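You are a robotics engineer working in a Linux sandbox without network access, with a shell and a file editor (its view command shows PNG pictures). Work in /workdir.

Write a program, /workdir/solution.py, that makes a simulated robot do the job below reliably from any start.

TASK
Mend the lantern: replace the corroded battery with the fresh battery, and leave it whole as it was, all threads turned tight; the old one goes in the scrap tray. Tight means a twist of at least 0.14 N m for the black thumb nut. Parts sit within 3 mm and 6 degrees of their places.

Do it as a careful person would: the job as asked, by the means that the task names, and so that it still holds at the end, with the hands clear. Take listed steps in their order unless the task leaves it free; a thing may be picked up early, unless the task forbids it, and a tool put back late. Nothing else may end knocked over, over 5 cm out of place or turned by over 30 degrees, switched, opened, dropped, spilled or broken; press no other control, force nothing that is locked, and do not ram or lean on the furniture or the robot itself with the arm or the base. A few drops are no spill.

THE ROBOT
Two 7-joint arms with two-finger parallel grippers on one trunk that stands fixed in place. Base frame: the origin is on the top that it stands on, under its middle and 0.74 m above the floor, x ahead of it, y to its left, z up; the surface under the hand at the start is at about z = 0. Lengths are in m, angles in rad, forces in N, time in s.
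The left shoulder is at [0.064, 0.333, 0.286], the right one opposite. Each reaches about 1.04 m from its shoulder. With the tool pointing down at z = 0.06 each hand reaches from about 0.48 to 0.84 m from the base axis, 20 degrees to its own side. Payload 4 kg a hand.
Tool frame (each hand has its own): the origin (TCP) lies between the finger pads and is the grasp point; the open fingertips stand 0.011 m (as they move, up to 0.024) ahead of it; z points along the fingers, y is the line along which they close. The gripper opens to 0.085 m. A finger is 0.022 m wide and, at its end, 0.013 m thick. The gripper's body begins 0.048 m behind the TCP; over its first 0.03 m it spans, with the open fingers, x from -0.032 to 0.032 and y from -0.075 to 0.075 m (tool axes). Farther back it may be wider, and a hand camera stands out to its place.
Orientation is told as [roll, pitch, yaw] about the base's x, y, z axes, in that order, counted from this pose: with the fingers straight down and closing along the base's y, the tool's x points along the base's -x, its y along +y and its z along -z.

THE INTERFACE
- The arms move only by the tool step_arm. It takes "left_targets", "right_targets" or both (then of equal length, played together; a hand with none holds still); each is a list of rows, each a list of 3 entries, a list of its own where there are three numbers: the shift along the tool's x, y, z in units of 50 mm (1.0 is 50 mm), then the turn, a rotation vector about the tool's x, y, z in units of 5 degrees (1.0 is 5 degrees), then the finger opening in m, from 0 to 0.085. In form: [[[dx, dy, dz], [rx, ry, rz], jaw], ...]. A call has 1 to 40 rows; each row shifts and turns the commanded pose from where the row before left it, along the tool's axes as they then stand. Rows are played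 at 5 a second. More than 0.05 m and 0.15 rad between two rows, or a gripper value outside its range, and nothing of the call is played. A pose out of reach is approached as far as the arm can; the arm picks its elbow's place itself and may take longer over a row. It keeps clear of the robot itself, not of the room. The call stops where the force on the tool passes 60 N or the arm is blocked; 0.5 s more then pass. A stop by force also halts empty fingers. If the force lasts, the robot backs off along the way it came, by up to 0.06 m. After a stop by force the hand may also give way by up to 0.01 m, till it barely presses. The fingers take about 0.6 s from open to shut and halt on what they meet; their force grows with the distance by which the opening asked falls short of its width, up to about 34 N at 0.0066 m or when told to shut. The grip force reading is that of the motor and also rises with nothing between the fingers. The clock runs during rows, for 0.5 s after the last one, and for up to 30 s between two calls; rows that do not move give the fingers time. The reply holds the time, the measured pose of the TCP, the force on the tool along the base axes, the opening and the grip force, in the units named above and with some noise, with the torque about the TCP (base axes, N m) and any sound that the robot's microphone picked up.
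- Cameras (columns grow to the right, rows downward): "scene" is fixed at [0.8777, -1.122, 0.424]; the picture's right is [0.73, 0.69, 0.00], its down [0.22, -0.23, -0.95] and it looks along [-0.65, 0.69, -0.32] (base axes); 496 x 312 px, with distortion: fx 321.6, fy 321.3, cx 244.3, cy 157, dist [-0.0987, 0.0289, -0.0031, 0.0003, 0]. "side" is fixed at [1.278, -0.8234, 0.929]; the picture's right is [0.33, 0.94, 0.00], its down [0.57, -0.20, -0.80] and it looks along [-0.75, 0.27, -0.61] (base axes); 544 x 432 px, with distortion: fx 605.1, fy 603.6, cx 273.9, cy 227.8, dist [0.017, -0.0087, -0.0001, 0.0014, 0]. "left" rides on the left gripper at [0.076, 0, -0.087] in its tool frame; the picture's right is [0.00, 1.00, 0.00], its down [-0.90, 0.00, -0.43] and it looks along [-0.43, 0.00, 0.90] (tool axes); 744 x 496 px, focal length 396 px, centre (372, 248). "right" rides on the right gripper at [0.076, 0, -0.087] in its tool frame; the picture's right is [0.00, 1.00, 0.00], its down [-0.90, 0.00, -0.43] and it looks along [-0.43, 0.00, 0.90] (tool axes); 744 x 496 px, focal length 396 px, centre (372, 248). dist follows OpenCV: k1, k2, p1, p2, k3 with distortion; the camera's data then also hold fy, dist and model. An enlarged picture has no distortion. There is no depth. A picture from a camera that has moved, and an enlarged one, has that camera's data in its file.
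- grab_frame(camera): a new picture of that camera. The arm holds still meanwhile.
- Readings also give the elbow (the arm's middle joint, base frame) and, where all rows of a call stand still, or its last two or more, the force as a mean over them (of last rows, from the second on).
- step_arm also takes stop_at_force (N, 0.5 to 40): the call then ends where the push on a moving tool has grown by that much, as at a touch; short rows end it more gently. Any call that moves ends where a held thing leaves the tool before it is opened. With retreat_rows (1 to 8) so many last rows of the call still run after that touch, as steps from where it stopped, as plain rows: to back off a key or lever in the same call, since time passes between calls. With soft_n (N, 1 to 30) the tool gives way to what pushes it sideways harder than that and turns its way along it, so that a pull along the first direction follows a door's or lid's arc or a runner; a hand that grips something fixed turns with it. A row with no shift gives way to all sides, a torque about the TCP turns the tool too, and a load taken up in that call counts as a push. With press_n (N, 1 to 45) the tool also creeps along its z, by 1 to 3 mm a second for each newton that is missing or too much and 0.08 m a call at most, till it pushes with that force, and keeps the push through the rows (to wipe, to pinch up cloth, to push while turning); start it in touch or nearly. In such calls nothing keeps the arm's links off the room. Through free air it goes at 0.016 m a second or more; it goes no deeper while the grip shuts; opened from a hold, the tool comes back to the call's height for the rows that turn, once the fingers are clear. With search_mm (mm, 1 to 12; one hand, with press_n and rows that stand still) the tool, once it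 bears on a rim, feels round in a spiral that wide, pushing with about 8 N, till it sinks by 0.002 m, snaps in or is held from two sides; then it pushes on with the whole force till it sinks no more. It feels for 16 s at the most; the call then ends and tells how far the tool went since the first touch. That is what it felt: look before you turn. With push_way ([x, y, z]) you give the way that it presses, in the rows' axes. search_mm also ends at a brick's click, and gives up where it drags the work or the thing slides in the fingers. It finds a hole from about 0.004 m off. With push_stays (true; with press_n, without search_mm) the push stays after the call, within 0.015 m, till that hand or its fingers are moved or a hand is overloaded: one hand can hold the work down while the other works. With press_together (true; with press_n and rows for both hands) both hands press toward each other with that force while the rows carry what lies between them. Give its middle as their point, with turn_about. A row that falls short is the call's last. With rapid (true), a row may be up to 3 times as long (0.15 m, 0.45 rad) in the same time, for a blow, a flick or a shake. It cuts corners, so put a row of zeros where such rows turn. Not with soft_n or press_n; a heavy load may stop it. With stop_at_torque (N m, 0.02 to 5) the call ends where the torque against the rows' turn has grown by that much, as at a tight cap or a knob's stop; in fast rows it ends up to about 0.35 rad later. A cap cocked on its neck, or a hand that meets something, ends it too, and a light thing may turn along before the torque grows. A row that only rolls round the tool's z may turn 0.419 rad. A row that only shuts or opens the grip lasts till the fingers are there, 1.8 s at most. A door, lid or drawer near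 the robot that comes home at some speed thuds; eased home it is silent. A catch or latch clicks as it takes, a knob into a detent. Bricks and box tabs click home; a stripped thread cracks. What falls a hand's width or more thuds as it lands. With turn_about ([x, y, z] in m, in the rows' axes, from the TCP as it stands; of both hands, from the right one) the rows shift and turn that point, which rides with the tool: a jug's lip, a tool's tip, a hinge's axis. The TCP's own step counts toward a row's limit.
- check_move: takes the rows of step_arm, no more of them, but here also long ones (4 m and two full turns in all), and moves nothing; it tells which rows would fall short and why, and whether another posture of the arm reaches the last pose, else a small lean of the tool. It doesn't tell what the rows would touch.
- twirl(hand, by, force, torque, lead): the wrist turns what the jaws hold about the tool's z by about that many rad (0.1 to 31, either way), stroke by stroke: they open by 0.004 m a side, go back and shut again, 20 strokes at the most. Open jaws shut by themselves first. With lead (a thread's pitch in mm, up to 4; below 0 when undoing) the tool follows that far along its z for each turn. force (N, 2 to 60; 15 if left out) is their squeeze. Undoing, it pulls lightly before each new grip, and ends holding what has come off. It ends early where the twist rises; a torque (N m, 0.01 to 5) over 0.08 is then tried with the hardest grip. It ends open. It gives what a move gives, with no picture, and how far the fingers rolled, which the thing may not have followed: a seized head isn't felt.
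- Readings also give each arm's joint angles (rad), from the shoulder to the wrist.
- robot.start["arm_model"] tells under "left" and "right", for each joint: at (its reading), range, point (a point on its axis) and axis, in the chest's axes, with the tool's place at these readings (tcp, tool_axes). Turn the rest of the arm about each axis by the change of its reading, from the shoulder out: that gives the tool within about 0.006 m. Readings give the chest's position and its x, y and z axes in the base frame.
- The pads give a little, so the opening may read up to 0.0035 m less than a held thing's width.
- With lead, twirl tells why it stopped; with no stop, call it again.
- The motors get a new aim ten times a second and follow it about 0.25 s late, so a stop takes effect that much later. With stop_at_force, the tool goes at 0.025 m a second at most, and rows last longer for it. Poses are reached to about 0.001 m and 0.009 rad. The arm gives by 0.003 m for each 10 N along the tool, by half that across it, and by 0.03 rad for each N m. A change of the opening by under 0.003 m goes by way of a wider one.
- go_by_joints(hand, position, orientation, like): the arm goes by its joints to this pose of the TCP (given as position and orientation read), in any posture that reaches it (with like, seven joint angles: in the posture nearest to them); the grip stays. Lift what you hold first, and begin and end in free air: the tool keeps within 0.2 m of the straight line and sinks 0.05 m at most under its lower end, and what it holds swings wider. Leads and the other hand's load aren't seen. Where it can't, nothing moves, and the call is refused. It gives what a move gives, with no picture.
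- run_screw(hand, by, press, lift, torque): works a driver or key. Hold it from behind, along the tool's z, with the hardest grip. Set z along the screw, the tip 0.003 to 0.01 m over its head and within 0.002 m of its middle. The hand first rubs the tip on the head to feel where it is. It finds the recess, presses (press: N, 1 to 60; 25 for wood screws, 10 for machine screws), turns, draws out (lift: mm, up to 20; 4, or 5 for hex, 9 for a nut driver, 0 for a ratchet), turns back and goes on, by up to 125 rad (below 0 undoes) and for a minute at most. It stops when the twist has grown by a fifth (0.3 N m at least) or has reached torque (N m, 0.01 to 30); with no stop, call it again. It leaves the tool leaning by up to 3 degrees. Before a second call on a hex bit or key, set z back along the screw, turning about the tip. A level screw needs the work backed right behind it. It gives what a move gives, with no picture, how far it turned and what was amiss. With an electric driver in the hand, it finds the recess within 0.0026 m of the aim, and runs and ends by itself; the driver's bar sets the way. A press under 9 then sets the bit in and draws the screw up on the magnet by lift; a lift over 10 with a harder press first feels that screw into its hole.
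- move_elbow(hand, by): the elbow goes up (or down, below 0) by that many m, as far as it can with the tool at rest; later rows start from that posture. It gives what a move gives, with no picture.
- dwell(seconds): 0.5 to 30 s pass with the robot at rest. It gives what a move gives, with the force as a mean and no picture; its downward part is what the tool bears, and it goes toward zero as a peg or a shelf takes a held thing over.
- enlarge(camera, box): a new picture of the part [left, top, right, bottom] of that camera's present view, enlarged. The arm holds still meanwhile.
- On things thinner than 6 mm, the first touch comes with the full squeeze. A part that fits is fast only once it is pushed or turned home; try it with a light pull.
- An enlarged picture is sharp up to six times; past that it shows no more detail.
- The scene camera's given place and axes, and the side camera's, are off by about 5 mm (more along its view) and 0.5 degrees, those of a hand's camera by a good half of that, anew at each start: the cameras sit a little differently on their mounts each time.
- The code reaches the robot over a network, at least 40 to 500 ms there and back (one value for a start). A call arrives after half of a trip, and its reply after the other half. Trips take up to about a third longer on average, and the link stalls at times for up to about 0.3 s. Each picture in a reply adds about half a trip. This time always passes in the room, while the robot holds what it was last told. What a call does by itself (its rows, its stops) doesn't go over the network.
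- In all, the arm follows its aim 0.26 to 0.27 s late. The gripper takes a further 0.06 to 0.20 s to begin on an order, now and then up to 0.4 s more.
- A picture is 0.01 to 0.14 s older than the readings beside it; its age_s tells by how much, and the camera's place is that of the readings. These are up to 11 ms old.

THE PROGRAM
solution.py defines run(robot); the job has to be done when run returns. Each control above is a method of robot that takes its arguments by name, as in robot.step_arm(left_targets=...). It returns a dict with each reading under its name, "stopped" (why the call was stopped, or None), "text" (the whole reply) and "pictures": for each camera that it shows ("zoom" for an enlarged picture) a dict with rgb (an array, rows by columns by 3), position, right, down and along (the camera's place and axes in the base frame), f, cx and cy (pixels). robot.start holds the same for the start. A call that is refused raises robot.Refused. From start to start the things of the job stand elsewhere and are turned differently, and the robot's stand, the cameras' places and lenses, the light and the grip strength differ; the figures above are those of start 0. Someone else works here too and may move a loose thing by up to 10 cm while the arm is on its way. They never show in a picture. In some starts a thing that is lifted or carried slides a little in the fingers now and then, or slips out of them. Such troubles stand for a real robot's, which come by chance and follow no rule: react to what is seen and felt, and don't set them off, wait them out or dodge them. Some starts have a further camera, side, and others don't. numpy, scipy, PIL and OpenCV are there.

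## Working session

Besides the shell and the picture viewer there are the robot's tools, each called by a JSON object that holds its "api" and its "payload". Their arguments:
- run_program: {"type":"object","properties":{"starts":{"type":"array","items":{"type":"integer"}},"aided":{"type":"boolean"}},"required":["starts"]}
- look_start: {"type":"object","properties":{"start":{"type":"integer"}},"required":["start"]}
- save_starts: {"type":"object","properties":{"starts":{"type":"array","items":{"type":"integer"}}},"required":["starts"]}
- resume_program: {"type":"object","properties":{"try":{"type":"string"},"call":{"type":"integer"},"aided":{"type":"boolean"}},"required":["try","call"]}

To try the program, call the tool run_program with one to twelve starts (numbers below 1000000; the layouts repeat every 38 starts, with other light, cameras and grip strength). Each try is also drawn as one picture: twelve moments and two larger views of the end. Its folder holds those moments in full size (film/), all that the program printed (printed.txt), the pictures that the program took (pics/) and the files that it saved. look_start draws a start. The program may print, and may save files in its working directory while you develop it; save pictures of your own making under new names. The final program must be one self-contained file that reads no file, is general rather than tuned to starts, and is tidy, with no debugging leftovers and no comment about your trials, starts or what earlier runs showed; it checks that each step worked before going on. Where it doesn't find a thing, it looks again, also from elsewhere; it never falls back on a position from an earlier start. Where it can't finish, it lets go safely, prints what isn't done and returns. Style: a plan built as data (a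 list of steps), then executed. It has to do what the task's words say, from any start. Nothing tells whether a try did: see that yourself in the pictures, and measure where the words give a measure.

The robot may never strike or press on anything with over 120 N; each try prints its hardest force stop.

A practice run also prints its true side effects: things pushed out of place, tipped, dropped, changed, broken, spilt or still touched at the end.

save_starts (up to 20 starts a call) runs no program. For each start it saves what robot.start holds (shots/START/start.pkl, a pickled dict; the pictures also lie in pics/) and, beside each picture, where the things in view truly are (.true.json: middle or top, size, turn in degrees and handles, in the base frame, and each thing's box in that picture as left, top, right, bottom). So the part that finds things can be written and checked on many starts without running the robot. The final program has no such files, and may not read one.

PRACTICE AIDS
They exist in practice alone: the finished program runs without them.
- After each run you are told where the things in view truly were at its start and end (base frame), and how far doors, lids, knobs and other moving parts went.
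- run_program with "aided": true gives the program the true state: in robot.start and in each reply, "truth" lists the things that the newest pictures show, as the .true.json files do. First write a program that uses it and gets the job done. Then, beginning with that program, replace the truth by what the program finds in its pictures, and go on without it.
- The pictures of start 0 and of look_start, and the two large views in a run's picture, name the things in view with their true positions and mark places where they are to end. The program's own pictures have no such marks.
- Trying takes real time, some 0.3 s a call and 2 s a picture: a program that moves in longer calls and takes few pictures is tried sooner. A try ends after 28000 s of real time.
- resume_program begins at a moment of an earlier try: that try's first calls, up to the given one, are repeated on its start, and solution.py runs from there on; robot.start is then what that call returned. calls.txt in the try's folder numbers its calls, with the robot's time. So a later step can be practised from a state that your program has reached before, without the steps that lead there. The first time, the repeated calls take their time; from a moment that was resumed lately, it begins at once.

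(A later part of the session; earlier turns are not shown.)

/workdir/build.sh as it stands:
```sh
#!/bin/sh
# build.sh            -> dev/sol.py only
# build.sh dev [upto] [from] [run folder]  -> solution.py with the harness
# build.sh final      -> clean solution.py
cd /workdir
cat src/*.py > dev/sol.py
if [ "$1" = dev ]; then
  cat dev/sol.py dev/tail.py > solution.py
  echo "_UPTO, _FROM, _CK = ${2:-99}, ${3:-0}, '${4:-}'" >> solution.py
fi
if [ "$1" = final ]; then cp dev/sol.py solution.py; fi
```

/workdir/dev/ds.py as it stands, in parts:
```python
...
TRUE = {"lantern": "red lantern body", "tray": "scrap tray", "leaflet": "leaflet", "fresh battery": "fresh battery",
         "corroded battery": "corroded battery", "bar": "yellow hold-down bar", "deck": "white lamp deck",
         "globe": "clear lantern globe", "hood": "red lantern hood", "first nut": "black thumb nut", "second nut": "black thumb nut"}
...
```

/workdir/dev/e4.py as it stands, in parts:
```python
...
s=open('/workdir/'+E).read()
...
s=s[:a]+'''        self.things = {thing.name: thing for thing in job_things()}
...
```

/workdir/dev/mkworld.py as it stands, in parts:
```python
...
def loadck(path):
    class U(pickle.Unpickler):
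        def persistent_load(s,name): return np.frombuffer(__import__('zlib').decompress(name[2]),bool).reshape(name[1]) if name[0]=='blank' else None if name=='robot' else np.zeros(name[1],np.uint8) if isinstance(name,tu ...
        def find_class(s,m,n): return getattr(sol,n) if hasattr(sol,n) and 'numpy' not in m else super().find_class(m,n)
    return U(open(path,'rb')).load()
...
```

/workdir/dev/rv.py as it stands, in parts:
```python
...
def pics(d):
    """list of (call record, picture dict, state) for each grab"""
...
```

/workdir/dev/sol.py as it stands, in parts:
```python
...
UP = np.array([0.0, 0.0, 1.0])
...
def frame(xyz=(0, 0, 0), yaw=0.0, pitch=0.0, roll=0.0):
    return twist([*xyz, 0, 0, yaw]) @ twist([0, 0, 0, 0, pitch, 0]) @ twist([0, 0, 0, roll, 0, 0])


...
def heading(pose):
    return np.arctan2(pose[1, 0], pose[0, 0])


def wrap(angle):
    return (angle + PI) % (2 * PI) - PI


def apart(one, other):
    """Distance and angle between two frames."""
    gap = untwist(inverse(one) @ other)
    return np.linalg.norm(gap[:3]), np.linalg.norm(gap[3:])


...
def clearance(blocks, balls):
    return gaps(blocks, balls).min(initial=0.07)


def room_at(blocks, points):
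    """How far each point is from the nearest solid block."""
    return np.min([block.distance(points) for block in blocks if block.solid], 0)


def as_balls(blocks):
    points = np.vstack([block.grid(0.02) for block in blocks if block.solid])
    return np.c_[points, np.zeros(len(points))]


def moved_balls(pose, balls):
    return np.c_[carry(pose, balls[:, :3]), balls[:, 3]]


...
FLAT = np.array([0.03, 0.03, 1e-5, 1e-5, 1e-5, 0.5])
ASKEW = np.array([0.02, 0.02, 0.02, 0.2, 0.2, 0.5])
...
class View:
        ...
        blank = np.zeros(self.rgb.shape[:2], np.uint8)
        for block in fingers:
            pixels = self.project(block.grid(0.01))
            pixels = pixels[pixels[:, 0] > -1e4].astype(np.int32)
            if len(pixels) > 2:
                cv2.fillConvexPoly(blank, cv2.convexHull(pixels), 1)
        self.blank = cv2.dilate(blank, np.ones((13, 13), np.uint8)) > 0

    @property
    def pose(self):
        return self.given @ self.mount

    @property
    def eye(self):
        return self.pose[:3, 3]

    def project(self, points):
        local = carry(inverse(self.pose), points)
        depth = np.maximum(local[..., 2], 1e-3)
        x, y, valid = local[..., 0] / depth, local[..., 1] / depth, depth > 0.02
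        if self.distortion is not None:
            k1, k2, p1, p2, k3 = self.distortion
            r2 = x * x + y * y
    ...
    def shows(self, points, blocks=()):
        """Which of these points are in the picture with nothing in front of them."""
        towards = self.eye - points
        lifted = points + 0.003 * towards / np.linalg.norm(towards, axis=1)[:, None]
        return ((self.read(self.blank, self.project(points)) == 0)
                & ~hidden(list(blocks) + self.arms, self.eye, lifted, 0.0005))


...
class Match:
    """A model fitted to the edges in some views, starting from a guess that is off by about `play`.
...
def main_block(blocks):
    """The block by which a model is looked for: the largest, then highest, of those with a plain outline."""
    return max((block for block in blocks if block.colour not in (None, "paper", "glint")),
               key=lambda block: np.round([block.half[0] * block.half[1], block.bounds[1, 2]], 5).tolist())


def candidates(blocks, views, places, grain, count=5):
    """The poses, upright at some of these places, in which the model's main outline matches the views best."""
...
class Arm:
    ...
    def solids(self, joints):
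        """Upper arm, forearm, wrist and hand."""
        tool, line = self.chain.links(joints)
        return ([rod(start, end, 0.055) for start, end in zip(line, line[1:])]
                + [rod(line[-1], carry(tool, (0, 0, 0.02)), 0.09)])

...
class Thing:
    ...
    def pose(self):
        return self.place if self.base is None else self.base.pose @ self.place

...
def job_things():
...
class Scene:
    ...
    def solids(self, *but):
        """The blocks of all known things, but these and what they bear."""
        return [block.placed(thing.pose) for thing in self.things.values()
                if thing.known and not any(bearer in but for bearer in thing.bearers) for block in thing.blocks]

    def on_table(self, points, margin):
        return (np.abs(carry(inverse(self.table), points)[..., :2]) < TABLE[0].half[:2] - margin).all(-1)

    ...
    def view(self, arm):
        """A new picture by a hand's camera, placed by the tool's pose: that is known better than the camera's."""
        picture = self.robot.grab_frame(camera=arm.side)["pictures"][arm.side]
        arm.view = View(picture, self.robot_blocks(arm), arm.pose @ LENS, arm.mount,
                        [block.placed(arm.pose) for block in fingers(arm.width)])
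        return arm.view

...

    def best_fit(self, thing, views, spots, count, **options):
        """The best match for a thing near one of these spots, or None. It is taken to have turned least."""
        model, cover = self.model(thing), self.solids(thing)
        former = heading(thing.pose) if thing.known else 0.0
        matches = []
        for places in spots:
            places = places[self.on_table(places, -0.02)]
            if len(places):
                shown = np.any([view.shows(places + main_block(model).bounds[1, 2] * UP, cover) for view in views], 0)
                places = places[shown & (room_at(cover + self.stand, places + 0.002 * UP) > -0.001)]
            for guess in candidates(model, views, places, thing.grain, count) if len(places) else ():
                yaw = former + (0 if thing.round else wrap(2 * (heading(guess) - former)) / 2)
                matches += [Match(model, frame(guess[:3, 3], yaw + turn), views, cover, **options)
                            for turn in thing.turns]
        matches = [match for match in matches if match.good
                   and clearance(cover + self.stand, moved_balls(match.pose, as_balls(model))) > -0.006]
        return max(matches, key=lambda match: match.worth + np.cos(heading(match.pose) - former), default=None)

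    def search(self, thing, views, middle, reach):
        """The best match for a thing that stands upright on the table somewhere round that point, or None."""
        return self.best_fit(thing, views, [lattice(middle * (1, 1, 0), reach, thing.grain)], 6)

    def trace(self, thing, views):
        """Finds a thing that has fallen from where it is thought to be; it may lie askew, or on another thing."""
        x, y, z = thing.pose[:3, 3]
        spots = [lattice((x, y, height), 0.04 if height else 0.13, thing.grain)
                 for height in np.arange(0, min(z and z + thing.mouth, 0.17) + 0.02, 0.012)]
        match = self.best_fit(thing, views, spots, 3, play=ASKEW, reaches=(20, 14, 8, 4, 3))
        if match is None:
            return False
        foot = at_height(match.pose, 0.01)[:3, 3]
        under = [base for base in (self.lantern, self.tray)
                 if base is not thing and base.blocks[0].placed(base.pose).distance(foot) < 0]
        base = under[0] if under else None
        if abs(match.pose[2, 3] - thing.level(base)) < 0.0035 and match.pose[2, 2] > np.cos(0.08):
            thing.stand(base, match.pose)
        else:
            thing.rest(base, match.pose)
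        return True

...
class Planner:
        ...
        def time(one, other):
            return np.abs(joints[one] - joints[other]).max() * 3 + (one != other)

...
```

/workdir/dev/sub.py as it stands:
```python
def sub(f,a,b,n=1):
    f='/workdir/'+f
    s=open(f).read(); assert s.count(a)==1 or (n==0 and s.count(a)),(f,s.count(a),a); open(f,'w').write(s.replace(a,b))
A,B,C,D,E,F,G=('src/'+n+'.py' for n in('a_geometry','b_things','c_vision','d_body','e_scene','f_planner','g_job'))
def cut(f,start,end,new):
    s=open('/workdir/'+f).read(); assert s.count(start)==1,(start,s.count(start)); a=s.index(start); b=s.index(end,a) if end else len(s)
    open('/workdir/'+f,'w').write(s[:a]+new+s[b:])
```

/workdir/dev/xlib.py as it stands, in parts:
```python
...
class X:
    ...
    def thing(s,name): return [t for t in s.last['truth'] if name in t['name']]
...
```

```bash
cd /workdir; for f in runs/028*/log.txt; do echo $f | cut -c10-17; grep -A4 "screw_on>sight_held\|screw_on>feel_round" $f | grep "held .* nut\|sight lantern\|feel_round" | sed 's/put_in>bring>put>//; s/doubt//; s/tilt [^ ]*//; s/.*feel_round/ FEEL/; s/  */ /g; s/ (.*touch://' | cut -c1-100 | tr '\n' '|' | sed 's/| held/\n held/g'; echo; done; grep -h "held.*nut" runs/028*/log.txt | awk '{print $NF}' | tr -d ']' | sort -n | tr '\n' ' '
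```

```text
start39/
 held second nut True good 21/29 0.4 ERR(0.2 -0.7 0.4) 0.0 in hand [-0.6 0.1 25.9]| sight lantern good 57/77 0.1 ERR(-0.4 -0.1 0.0) -0.5 
 held first nut True good 26/30 0.4 ERR(-0.3 -0.6 -0.5) 0.0F in hand [-0.9 0.2 27.2]| sight lantern good 77/116 0.1 ERR(-0.8 -1.0 0.0) -0.5 |
start40/
 held second nut True good 27/29 0.4 ERR(0.6 -1.2 -0.5) 0.0F in hand [ 0.6 -0.1 26.4]| sight lantern good 74/75 0.1 ERR(0.6 0.5 0.0) -0.1 | FEEL [-0.001, -0.0059, -0.0026]
 held first nut True good 29/32 0.4 ERR(0.1 -0.4 0.3) 0.0F in hand [-0.3 0.1 26.8]| sight lantern good 75/94 0.1 ERR(0.9 -1.1 0.0) 0.6 |
start41/
 held second nut True good 26/29 0.4 ERR(0.8 -0.3 -1.3) 0.0F in hand [ 0. 0. 27.7]| sight lantern good 114/137 0.2 ERR(1.5 0.8 -0.0) 0.6F 
 held first nut True good 25/29 0.4 ERR(0.3 -0.3 -0.9) 0.0F in hand [-0.2 -0. 27.4]| sight lantern good 76/140 0.1 ERR(0.9 0.7 -0.0) -0.3F | FEEL [0.0006, -0.0039, -0.0029]|
start42/
 held second nut True good 29/30 0.4 ERR(-0.0 -0.4 -0.1) 0.0F in hand [ 0.3 0.1 26.8]| sight lantern good 66/74 0.2 ERR(0.0 0.8 0.0) -0.1 
 held first nut True good 25/30 0.4 ERR(-0.5 0.2 -0.1) 0.0F in hand [ 0.5 0. 27.3]| sight lantern good 88/89 0.1 ERR(1.4 0.4 0.0) -0.2 | FEEL [-0.0002, 0.0008, -0.0002]|
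start43/
 held second nut True good 27/32 0.4 ERR(-0.7 -1.1 -1.0) 0.0F in hand [-0.4 0. 28.9]| sight lantern good 86/112 0.2 ERR(0.4 1.0 0.0) -0.7F | FEEL [-0.0054, -0.0018, -0.0026]
 held first nut True good 28/30 0.4 ERR(-0.2 -0.4 -0.6) 0.0 in hand [-0.2 0.1 26.4]| sight lantern good 78/130 0.2 ERR(1.2 0.0 0.0) 0.3F |
start44/
 held second nut True good 28/29 0.4 ERR(0.1 -0.3 0.0) 0.0F in hand [-0.1 -0.1 25.2]| sight lantern good 100/133 0.1 ERR(-0.5 -0.1 0.0) -0.4F 
 held first nut True good 27/30 0.4 ERR(0.3 -0.2 -0.4) 0.0F in hand [-0.4 0. 27.3]| sight lantern good 104/142 0.2 ERR(-0.0 0.1 0.0) -0.2F |
start45/
 held second nut True good 25/29 0.4 ERR(0.9 -0.5 -0.1) 0.0 in hand [ 0.4 0.1 26.7]| sight lantern good 88/89 0.2 ERR(-0.2 1.1 0.0) 0.1F | FEEL [-0.0031, -0.0061, -0.0025]
 held first nut True good 24/28 0.4 ERR(0.4 -0.3 0.3) 0.0F in hand [-0.9 0.2 26.2]| sight lantern good 53/67 0.1 ERR(-0.1 0.2 0.0) 0.6F |
start46/
 held second nut True good 27/29 0.4 ERR(0.1 -0.8 0.0) 0.0 in hand [-0.1 -0.3 27.5]| sight lantern good 46/66 0.2 ERR(-0.8 0.0 0.0) -0.5 
 held first nut True good 21/29 0.4 ERR(0.2 -0.1 0.6) 0.0F in hand [-0.2 -0.3 27.1]| sight lantern good 85/100 0.1 ERR(-0.2 0.6 0.0) -0.3 | FEEL [-0.0003, 0.0006, -0.0001]|
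start47/
 held second nut True good 25/32 0.4 ERR(-0.1 -0.7 0.9) 0.0F in hand [-0.1 0.1 27. ]| sight lantern good 81/132 0.1 ERR(0.9 0.7 0.0) 0.2F 
 held first nut True good 28/32 0.4 ERR(0.6 -0.2 -1.1) 0.0F in hand [-0.1 0.2 26.9]| sight lantern good 99/142 0.1 ERR(0.8 0.7 0.0) 0.5F | FEEL [-0.0021, -0.0064, -0.0029]|
start48/
 held second nut True good 24/30 0.4 ERR(0.1 -0.1 0.9) 0.0 in hand [-0.1 -0. 26.3]| sight lantern good 73/92 0.1 ERR(0.3 -0.5 0.0) 0.9 
 held first nut True good 30/31 0.4 ERR(0.4 -0.6 -0.5) 0.0 in hand [-0.7 0. 27.2]| sight lantern good 69/116 0.1 ERR(0.9 -0.2 0.0) 0.2 |
start50/
 held second nut True good 26/28 0.4 ERR(0.3 0.2 0.0) 0.0 in hand [-0.1 0.1 28.6]| sight lantern good 85/93 0.1 ERR(-0.2 1.0 -0.0) -0.5 
 held first nut True good 28/29 0.4 ERR(-0.1 0.0 -0.8) 0.0 in hand [-0.6 0.1 27.6]| sight lantern good 50/95 0.1 ERR(-0.6 0.2 -0.0) 0.4 |
start76/
 held second nut True good 25/30 0.4 ERR(-0.0 -0.3 -0.2) 0.0F in hand [-0.3 0.1 26.3]| sight lantern good 63/88 0.1 ERR(0.9 0.7 0.0) -0.2F 
 held first nut True good 28/30 0.4 ERR(0.4 -0.4 -0.1) 0.0 in hand [-0.3 0.2 27.2]| sight lantern good 62/73 0.1 ERR(1.0 1.0 0.0) -0.5F |
             21.8 21.8 22.8 22.8 24.2 24.3 24.8 24.8 24.9 25.1 25.2 25.3 25.4 25.8 25.8 25.9 25.9 25.9 26.2 26.2 26.3 26.3 26.3 26.3 26.3 26.3 26.3 26.3 26.4 26.4 26.4 26.4 26.4 26.5 26.5 26.6 26.7 26.7 26.7 26.8 26.8 26.8 26.8 26.9 26.9 26.9 26.9 26.9 26.9 26.9 27.1 27.1 27.1 27.1 27.1 27.1 27.1 27.2 27.2 27.2 27.2 27.2 27.2 27.2 27.3 27.3 27.3 27.3 27.3 27.4 27.4 27.4 27.4 27.4 27.5 27.5 27.5 27.5 27.5 27.6 27.6 27.7 27.7 27.8 27.9 28.1 28.1 28.3 28.3 28.3 28.3 28.4 28.6 28.6 28.6 28.7 28.8 28.8 28.9 28.9 29.3 29.5 29.6 29.6 29.7 30.2 31.8 
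```

```bash
cd /workdir; ./build.sh; cd dev; cat > bench.py <<'E'
from ds import *
from multiprocessing import Pool
import collections
STEP={'fresh battery':12,'bar':13,'deck':14,'globe':15,'hood':16,'second nut':17,'first nut':18}
def refresh(j):
    for new in job_things():
        j.things[new.name].blocks=new.blocks; j.things[new.name].grain=new.grain
def work(a):
    d,names,neg=a; cv2.setNumThreads(1); out=[]; rng=np.random.default_rng(1)
    P=pics(d); J={}; steps=[]
    for l in open(d+'/log.txt'):
        m=re.match(r'==== (\d+) .*call (\d+)',l)
        if m: steps.append((int(m.group(2)),int(m.group(1))))
    for x in P:
        n=x[0]['n']; step=max(k for c,k in steps if c<n); w=x[0]['where']
        name=next((k for k,v in STEP.items() if v==step),None)
        if name is None or not('reach_for' in w or 'look_at' in w or 'hunt' in w): continue
        j=loadck(d+'/ck%02d.pkl'%step); s=j.scene; arm=s.arms[x[0]['args']['camera']=='right']
        v=view(x,arm.mount if arm.mount is not None else np.eye(4)); v.trued=arm.mount is not None
        def truepose(t):
            T=[q for q in x[2]['truth'] if q['name']==TRUE[t.name] and 'foot_top_z' in q]
            if not T: return None
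            q=min(T,key=lambda q:np.linalg.norm(q['centre'][:2]-t.pose[:2,3]))
            return frame((*q['centre'][:2],q['foot_top_z'][0]),np.radians(q['yaw']))
        if not neg:
            t=s.things[name]; T=truepose(t)
            if name not in names or T is None or T[2,3]>0.002 or 'reach_for' not in w: continue
            t0=time.time(); m=s.search(t,[v],T[:3,3]+rng.uniform(-0.07,0.07,3),0.15)
            out.append((name,'%s:%d'%(d.split('start')[1],n),m and (np.hypot(*(m.pose-T)[:2,3]),m.hits,m.share,abs(wrap(heading(m.pose)-heading(T)))>2),time.time()-t0))
        elif 'hover_over' in w or 'look_at' in w:
            mid=v.eye+v.pose[:3,2]*v.eye[2]/-v.pose[2,2]
            for k in names:
                t=s.things[k]
                if t.base is not None or np.hypot(*(t.pose[:2,3]-mid[:2]))<0.28 or rng.random()<0.5: continue
                T=truepose(t)
                if T is not None and np.hypot(*(T[:2,3]-mid[:2]))<0.28: continue
                t0=time.time(); m=s.search(t,[v],mid,0.15)
                out.append((k,'%s:%d'%(d.split('start')[1],n),m and (1,m.hits,m.share,m.pose[:2,3].round(2)),time.time()-t0))
    return out
if __name__=='__main__':
    runs=sys.argv[1].split(','); neg=sys.argv[2]=='neg'; names=sys.argv[3].split(',') if len(sys.argv)>3 else list(STEP)+['lantern','tray']*neg
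    ds=sorted(sum([glob.glob('/workdir/runs/%s_start*'%r) for r in runs],[]))
    with Pool(2) as p: R=sum(p.map(work,[(d,names,neg) for d in ds],1),[])
    for k in names:
        r=[x for x in R if x[0]==k]
        if not r: continue
        ok=[x[2] for x in r if x[2] and x[2][0]<0.004]
        print(k,len(r),'ok',len(ok),'share',np.percentile([o[2] for o in ok],[0,10,50]).round(2) if ok else '','hits',min([o[1] for o in ok],default=0),'flips',sum(bool(o[3]) for o in ok) if 'batt' in k else '','t %.1f'%np.mean([x[3] for x in r]),
              '\n   none',[x[1] for x in r if not x[2]] if not neg else '','\n   wrong',['%s %.0fmm %d %.2f'%(x[1],x[2][0]*1000,x[2][1],x[2][2]) for x in r if x[2] and x[2][0]>=0.004])
E
time python bench.py 028 pos; time python bench.py 028 neg
```

```text
fresh battery 62 ok 42 share [0.54 0.63 0.95] hits 55 flips 8 t 0.7 
   none ['40:264', '40:281', '41:265', '41:268', '43:294', '43:312', '43:315', '45:299', '45:301', '46:292', '46:310', '47:295', '48:294'] 
   wrong ['41:313 4mm 68 0.59', '45:286 71mm 32 0.57', '46:290 7mm 53 0.53', '46:305 8mm 56 0.64', '47:292 12mm 61 0.60', '48:289 8mm 56 0.64', '76:292 17mm 40 0.91']
bar 39 ok 39 share [0.76 0.91 0.98] hits 41 flips  t 0.4 
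   none [] 
   wrong []
deck 39 ok 39 share [0.95 1.   1.  ] hits 41 flips  t 0.3 
   none [] 
   wrong []
globe 38 ok 38 share [0.67 0.77 0.82] hits 117 flips  t 0.4 
   none [] 
   wrong []
hood 36 ok 32 share [0.85 0.88 0.93] hits 82 flips  t 0.4 
   none ['47:414', '47:416', '48:432'] 
   wrong ['45:430 31mm 44 0.51']
second nut 36 ok 35 share [0.76 0.89 1.  ] hits 28 flips  t 0.3 
   none [] 
   wrong ['46:465 74mm 41 0.82']
first nut 36 ok 36 share [0.78 0.88 0.97] hits 27 flips  t 0.2 
   none [] 
   wrong []
fresh battery 6 ok 0 share  hits 0 flips 0 t 1.0 
   none  
   wrong []
bar 18 ok 0 share  hits 0 flips  t 0.7 
   none  
   wrong []
deck 35 ok 0 share  hits 0 flips  t 0.5 
   none  
   wrong ['47:321 1000mm 11 0.61', '76:280 1000mm 19 0.86']
globe 28 ok 0 share  hits 0 flips  t 0.6 
   none  
   wrong []
hood 38 ok 0 share  hits 0 flips  t 0.6 
   none  
   wrong []
second nut 52 ok 0 share  hits 0 flips  t 0.4 
   none  
   wrong ['40:356 1000mm 13 0.59', '41:439 1000mm 15 0.75', '42:294 1000mm 12 0.52', '42:297 1000mm 21 1.00', '42:444 1000mm 12 0.60', '43:339 1000mm 16 0.52', '43:449 1000mm 15 0.58', '44:358 1000mm 26 1.00', '44:461 1000mm 11 0.55', '45:358 1000mm 13 0.65', '47:351 1000mm 13 0.57', '47:408 1000mm 15 0.68', '50:364 1000mm 12 0.52']
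first nut 52 ok 0 share  hits 0 flips  t 0.4 
   none  
   wrong ['39:453 1000mm 29 1.00', '41:439 1000mm 12 0.60', '41:510 1000mm 15 0.75', '42:419 1000mm 24 1.00', '43:383 1000mm 10 0.53', '43:478 1000mm 30 1.00', '44:463 1000mm 29 1.00', '44:513 1000mm 10 0.53', '45:283 1000mm 11 0.58', '45:358 1000mm 12 0.60', '46:428 1000mm 11 0.52', '48:392 1000mm 22 0.76', '48:401 1000mm 27 1.00', '50:300 1000mm 13 0.59']
lantern 26 ok 0 share  hits 0 flips  t 1.1 
   none  
   wrong ['47:324 1000mm 28 0.53']
tray 56 ok 0 share  hits 0 flips  t 0.8 
   none  
   wrong []
real	1m20.496s
user	2m29.473s
sys	0m2.114s

real	1m53.821s
user	3m38.246s
sys	0m2.279s
```

```bash
cd /workdir/dev; cat > t2.py <<'E'
from sub import *
cut(E,'''    def best_fit(self''','''    def search(self''','''    def best_fit(self, thing, views, spots, count, play=FLAT):
        """The best clear match for a thing near one of these spots, or None. It is taken to have turned least."""
        model, cover = self.model(thing), self.solids(thing)
        former = heading(thing.pose) if thing.known else 0.0
        matches = []
        for places in spots:
            places = places[self.on_table(places, -0.02)]
            if len(places):
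                shown = np.any([view.shows(places + main_block(model).bounds[1, 2] * UP, cover) for view in views], 0)
                places = places[shown & (room_at(cover + self.stand, places + 0.002 * UP) > -0.001)]
            for guess in candidates(model, views, places, thing.grain, count) if len(places) else ():
                yaw = former + (0 if thing.round else wrap(2 * (heading(guess) - former)) / 2)
                reach = np.clip(1.3 * thing.grain * views[0].focal[0] / apart(views[0].pose, guess)[0], 14, 40)
                reaches = np.geomspace(reach, 3, int(reach / 14) + 3).round().astype(int)
                matches += [Match(model, frame(guess[:3, 3], yaw + turn), views, cover, play, reaches)
                            for turn in thing.turns]
        twins = [each for each in self.things.values() if each.blocks is thing.blocks and each is not thing]
        matches = [match for match in matches if match.clear
                   and all(apart(match.pose, twin.pose)[0] > 0.01 for twin in twins)
                   and clearance(cover + self.stand, moved_balls(match.pose, as_balls(model))) > -0.006]
        return max(matches, key=lambda match: match.worth + np.cos(heading(match.pose) - former), default=None)

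''')
sub(E,'''self.best_fit(thing, views, spots, 3, play=ASKEW, reaches=(20, 14, 8, 4, 3))''','''self.best_fit(thing, views, spots, 3, ASKEW)''')
sub(C,'''    @property
    def absent(self):''','''    @property
    def clear(self):
        """Good enough to be believed where the thing was not expected."""
        return self.good and self.share > 0.62 and self.worth > 14

    @property
    def absent(self):''')
E
python t2.py; cd ..; ./build.sh; cd dev;  time python bench.py 028 pos; time python bench.py 028 neg
```

```text
fresh battery 62 ok 48 share [0.66 0.87 0.96] hits 55 flips 2 t 1.0 
   none ['40:264', '40:281', '40:300', '41:265', '41:268', '41:315', '42:303', '43:312', '45:286', '47:292', '48:294'] 
   wrong ['46:305 8mm 56 0.64', '48:289 8mm 56 0.64', '76:292 17mm 40 0.91']
bar 39 ok 39 share [0.79 0.91 0.98] hits 41 flips  t 0.6 
   none [] 
   wrong []
deck 39 ok 39 share [0.95 1.   1.  ] hits 41 flips  t 0.4 
   none [] 
   wrong []
globe 38 ok 38 share [0.67 0.77 0.82] hits 117 flips  t 0.5 
   none [] 
   wrong []
hood 36 ok 36 share [0.87 0.88 0.93] hits 82 flips  t 0.6 
   none [] 
   wrong []
second nut 36 ok 36 share [0.73 0.88 1.  ] hits 28 flips  t 0.3 
   none [] 
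   wrong []
first nut 36 ok 36 share [0.78 0.88 0.97] hits 27 flips  t 0.4 
   none [] 
   wrong []
fresh battery 6 ok 0 share  hits 0 flips 0 t 1.3 
   none  
   wrong []
bar 18 ok 0 share  hits 0 flips  t 0.8 
   none  
   wrong []
deck 35 ok 0 share  hits 0 flips  t 0.6 
   none  
   wrong ['76:280 1000mm 19 0.86']
globe 28 ok 0 share  hits 0 flips  t 0.6 
   none  
   wrong []
hood 38 ok 0 share  hits 0 flips  t 0.6 
   none  
   wrong []
second nut 52 ok 0 share  hits 0 flips  t 0.4 
   none  
   wrong []
first nut 52 ok 0 share  hits 0 flips  t 0.5 
   none  
   wrong []
lantern 26 ok 0 share  hits 0 flips  t 1.3 
   none  
   wrong []
tray 56 ok 0 share  hits 0 flips  t 1.0 
   none  
   wrong []
real	1m49.896s
user	3m13.064s
sys	0m2.397s

real	2m14.368s
user	4m11.735s
sys	0m2.636s
```

```bash
cd /workdir; wc -l src/*.py; cat build.sh; cat src/a_geometry.py src/b_things.py
```

```text
  207 src/a_geometry.py
   29 src/b_things.py
  228 src/c_vision.py
  224 src/d_body.py
  242 src/e_scene.py
  325 src/f_planner.py
  587 src/g_job.py
 1842 total
#!/bin/sh
# build.sh            -> dev/sol.py only
# build.sh dev [upto] [from] [run folder]  -> solution.py with the harness
# build.sh final      -> clean solution.py
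cd /workdir
cat src/*.py > dev/sol.py
if [ "$1" = dev ]; then
  cat dev/sol.py dev/tail.py > solution.py
  echo "_UPTO, _FROM, _CK = ${2:-99}, ${3:-0}, '${4:-}'" >> solution.py
fi
if [ "$1" = final ]; then cp dev/sol.py solution.py; fi
"""Mend the lantern: swap its corroded battery for the fresh one and close it up tight again."""
import copy
import heapq
import itertools
from functools import lru_cache

import cv2
import numpy as np
from scipy.spatial.transform import Rotation

PI = np.pi
UP = np.array([0.0, 0.0, 1.0])


# ---------------------------------------------------------------- frames and solids

def twist(six):
    """The frame for a shift and a rotation vector."""
    pose = np.eye(4)
    pose[:3, :3] = cv2.Rodrigues(np.array(six[3:], float))[0]
    pose[:3, 3] = six[:3]
    return pose


def untwist(pose):
    return np.r_[pose[:3, 3], Rotation.from_matrix(pose[:3, :3]).as_rotvec()]


def frame(xyz=(0, 0, 0), yaw=0.0, pitch=0.0, roll=0.0):
    return twist([*xyz, 0, 0, yaw]) @ twist([0, 0, 0, 0, pitch, 0]) @ twist([0, 0, 0, roll, 0, 0])


def inverse(pose):
    back = np.eye(4)
    back[:3, :3] = pose[:3, :3].T
    back[:3, 3] = -pose[:3, 3] @ pose[:3, :3]
    return back


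def carry(pose, points):
    return np.asarray(points, float) @ pose[:3, :3].T + pose[:3, 3]


def shifted(pose, by):
    moved = pose.copy()
    moved[:3, 3] += by
    return moved


def at_height(pose, z):
    return shifted(pose, UP * (z - pose[2, 3]))


def heading(pose):
    return np.arctan2(pose[1, 0], pose[0, 0])


def wrap(angle):
    return (angle + PI) % (2 * PI) - PI


def apart(one, other):
    """Distance and angle between two frames."""
    gap = untwist(inverse(one) @ other)
    return np.linalg.norm(gap[:3]), np.linalg.norm(gap[3:])


def between(one, other, share):
    """The frame that lies this share of the way from one frame to the other."""
    return one @ twist(share * untwist(inverse(one) @ other))


def ramp(value, low, high):
    return np.clip((value - low) / (high - low), 0, 1)


class Block:
    """A box whose upright edges may be rounded, up to a cylinder.

    Its outline is looked for in pictures if it has a colour, drawn in by `taper` at the foot.
    A solid block stops hands, an opaque one hides things.
    """

    def __init__(self, pose, size, corner=0.0, colour=None, taper=0.0, solid=True, opaque=None):
        self.pose, self.half, self.corner = pose, np.array(size, float) / 2, corner
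        self.colour, self.taper, self.solid = colour, taper, solid
        self.opaque, self.round = solid if opaque is None else opaque, corner >= self.half[:2].max()
        self.bounds = pose[:3, 3] + np.outer((-1, 1), np.abs(pose[:3, :3]) @ self.half)

    def placed(self, pose):
        return Block(pose @ self.pose, 2 * self.half, self.corner, self.colour, self.taper, self.solid, self.opaque)

    def local(self, points):
        return (points - self.pose[:3, 3]) @ self.pose[:3, :3]

    def ring(self, count):
        """Points spread evenly round the block at half its height, and the outward directions there (own axes)."""
        steps = np.linspace(0, PI / 2, 9)
        corners = [(self.half[:2] - self.corner) * signs + self.corner * np.array([np.cos(a), np.sin(a)])
                   for quarter, signs in enumerate([(1, 1), (-1, 1), (-1, -1), (1, -1)])
                   for a in steps + quarter * PI / 2]
        corners = np.array(corners + corners[:1])
        sides = np.diff(corners, axis=0)
        lengths = np.linalg.norm(sides, axis=1)
        ends = np.cumsum(lengths)
        along = (np.arange(count) + 0.5) / count * ends[-1]
        side = np.searchsorted(ends, along)
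        way = sides[side] / lengths[side, None]
        points = corners[side + 1] - way * (ends[side] - along)[:, None]
        return np.c_[points, np.zeros(count)], np.c_[way[:, 1], -way[:, 0], np.zeros(count)]

    def grid(self, spacing):
        """Points all through the block."""
        lines = [np.linspace(-h, h, int(2 * h / spacing) + 2) for h in self.half]
        points = np.stack(np.meshgrid(*lines), -1).reshape(-1, 3)
        if self.round:
            points[:, :2] /= np.maximum(np.hypot(*points.T[:2]) / self.corner, 1)[:, None]
        return carry(self.pose, points)

    def distance(self, points):
        out = np.abs(self.local(points)) - self.half
        x, y = out[..., 0] + self.corner, out[..., 1] + self.corner
        side = np.hypot(np.maximum(x, 0), np.maximum(y, 0)) + np.minimum(np.maximum(x, y), 0) - self.corner
        z = out[..., 2]
        return np.hypot(np.maximum(side, 0), np.maximum(z, 0)) + np.minimum(np.maximum(side, z), 0)

    def entry(self, eye, points, grow=0.0):
        """How far along each way from the eye to a point this block is entered: 0 to 1, or infinity."""
        start = self.local(eye)
        way = self.local(points) - start
        way = np.where(np.abs(way) < 1e-9, 1e-9, way)
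        half = np.maximum(self.half + grow, 1e-5)
        one, other = (-half - start) / way, (half - start) / way
        first, last = np.minimum(one, other).max(-1), np.maximum(one, other).min(-1)
        if self.round:
            a = (way[..., :2] ** 2).sum(-1)
            b = (way[..., :2] * start[..., :2]).sum(-1)
            square = b * b - a * ((start[..., :2] ** 2).sum(-1) - half[0] ** 2)
            root = np.sqrt(np.maximum(square, 0))
            first = np.maximum(first, (-b - root) / a)
            last = np.where(square > 0, np.minimum(last, (root - b) / a), -1.0)
        return np.where((first < last) & (last > 0) & (first < 1), np.maximum(first, 0), np.inf)


def box(length, width, low, high, x=0.0, y=0.0, **kind):
    return Block(frame((x, y, (low + high) / 2)), (length, width, high - low), **kind)


def disc(diameter, low, high, x=0.0, y=0.0, **kind):
    return box(diameter, diameter, low, high, x, y, corner=diameter / 2, **kind)


def rod(start, end, radius):
    start, end = np.asarray(start, float), np.asarray(end, float)
    way = end - start
    pose = frame((start + end) / 2, np.arctan2(way[1], way[0]), np.arctan2(np.hypot(*way[:2]), way[2]))
    return Block(pose, (2 * radius, 2 * radius, np.linalg.norm(way)), corner=radius)


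def open_box(length, width, height, wall, floor, corner, **look):
    """A box that is open at the top: its outline, floor and four walls."""
    return ([box(length, width, 0, height, corner=corner, solid=False, **look),
             box(length - corner, width - corner, 0, floor)]
            + [box(wall, width - corner, 0, height, x=side * (length - wall) / 2) for side in (-1, 1)]
            + [box(length - corner, wall, 0, height, y=side * (width - wall) / 2) for side in (-1, 1)])


def near(blocks, points, within):
    """The numbers of the blocks that may come this near to the box round the points."""
    bounds = np.reshape([block.bounds for block in blocks], (-1, 2, 3))
    return np.flatnonzero(((bounds[:, 0] < points.max(0) + within) & (bounds[:, 1] > points.min(0) - within)).all(1))


def hidden(blocks, eye, points, grow=0.0):
    covered = np.zeros(len(points), bool)
    for index in near(blocks, np.vstack([points, eye]), grow):
        if blocks[index].opaque:
            covered |= blocks[index].entry(eye, points, grow) < 1
    return covered


def gaps(blocks, balls):
    """The gap between each block and the nearest of these balls (x, y, z, radius); wide gaps count as 0.07 m."""
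    found = np.full(len(blocks), 0.07)
    for group in (balls[balls[:, 3] > 0], balls[balls[:, 3] == 0]):
        for index in near(blocks, group[:, :3], 0.07 + group[:, 3].max()) if len(group) else ():
            if blocks[index].solid:
                found[index] = (blocks[index].distance(group[:, :3]) - group[:, 3]).min(initial=found[index])
    return found


def clearance(blocks, balls):
    return gaps(blocks, balls).min(initial=0.07)


def room_at(blocks, points):
    """How far each point is from the nearest solid block."""
    return np.min([block.distance(points) for block in blocks if block.solid], 0)


def as_balls(blocks):
    points = np.vstack([block.grid(0.02) for block in blocks if block.solid])
    return np.c_[points, np.zeros(len(points))]


def moved_balls(pose, balls):
    return np.c_[carry(pose, balls[:, :3]), balls[:, 3]]


# ---------------------------------------------------------------- the things of the job

STUD = 0.064
LANTERN = (open_box(0.1542, 0.0994, 0.068, 0.0035, 0.005, 0.01, colour="red", taper=0.004)
           + [disc(0.008, 0, 0.159, x=side * STUD) for side in (-1, 1)])
HOOD = ([box(0.156, 0.1, 0.009, 0.015, colour="red"), disc(0.066, 0, 0.009),
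         box(0.057, 0.013, 0.035, 0.044, corner=0.002, colour="dark")]
        + [box(0.008, 0.013, 0.015, 0.035, x=side * 0.0245) for side in (-1, 1)])
DECK = [box(0.156, 0.1, 0.0005, 0.004, colour="light"), disc(0.068, 0.004, 0.01), disc(0.024, 0.004, 0.066)]
GLOBE = [disc(0.0525, 0, 0.07, colour="shade", taper=-0.003, solid=False), disc(0.058, 0, 0.07, opaque=False),
         disc(0.0525, 0.07, 0.07, colour="shade", solid=False), disc(0.0585, 0.07, 0.07, colour="glint", solid=False)]
NUT = [disc(0.0215, 0.006, 0.018, colour="dark"), disc(0.014, 0, 0.006),
       disc(0.0052, 0.018, 0.018, colour="shade", solid=False)]
BAR = [box(0.086, 0.016, 0, 0.014, colour="yellow", taper=0.0005)]
POLES = [box(0.0141, 0.0141, 0.048, 0.048, x=0.0411, y=y, colour=colour, solid=False)
         for y, colour in ((-0.0131, "red"), (0.0131, "blue"))]
FRESH = [box(0.1025, 0.0465, 0, 0.0467, corner=0.002, colour="dark")] + POLES
CORRODED = [box(0.1025, 0.0465, 0, 0.0467, corner=0.002, colour="any")] + POLES
TRAY_FLOOR = 0.004
TRAY = open_box(0.169, 0.129, 0.032, 0.003, TRAY_FLOOR, 0.01, colour="blue", taper=0.002)
EASEL = frame((0, 0, 0.044), roll=PI / 3)
LEAFLET = [box(0.107, 0.069, 0, 0, colour="red", solid=False).placed(EASEL),
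           box(0.42, 0.3, -0.005, 0, x=-0.137, y=0.103, colour="paper", solid=False, opaque=True).placed(EASEL),
           box(0.435, 0.3, -0.005, 0, x=-0.137, y=0.103, opaque=False).placed(EASEL),
           box(0.42, 0.13, 0, 0.004, x=-0.137, y=0.106), box(0.34, 0.06, 0, 0.13, x=-0.137, y=0.11)]
TABLE = [box(1.4, 0.74, -0.001, 0, colour="light", solid=False)]
WALL = box(4, 0.2, -0.74, 1.5, y=0.47, opaque=False)
```

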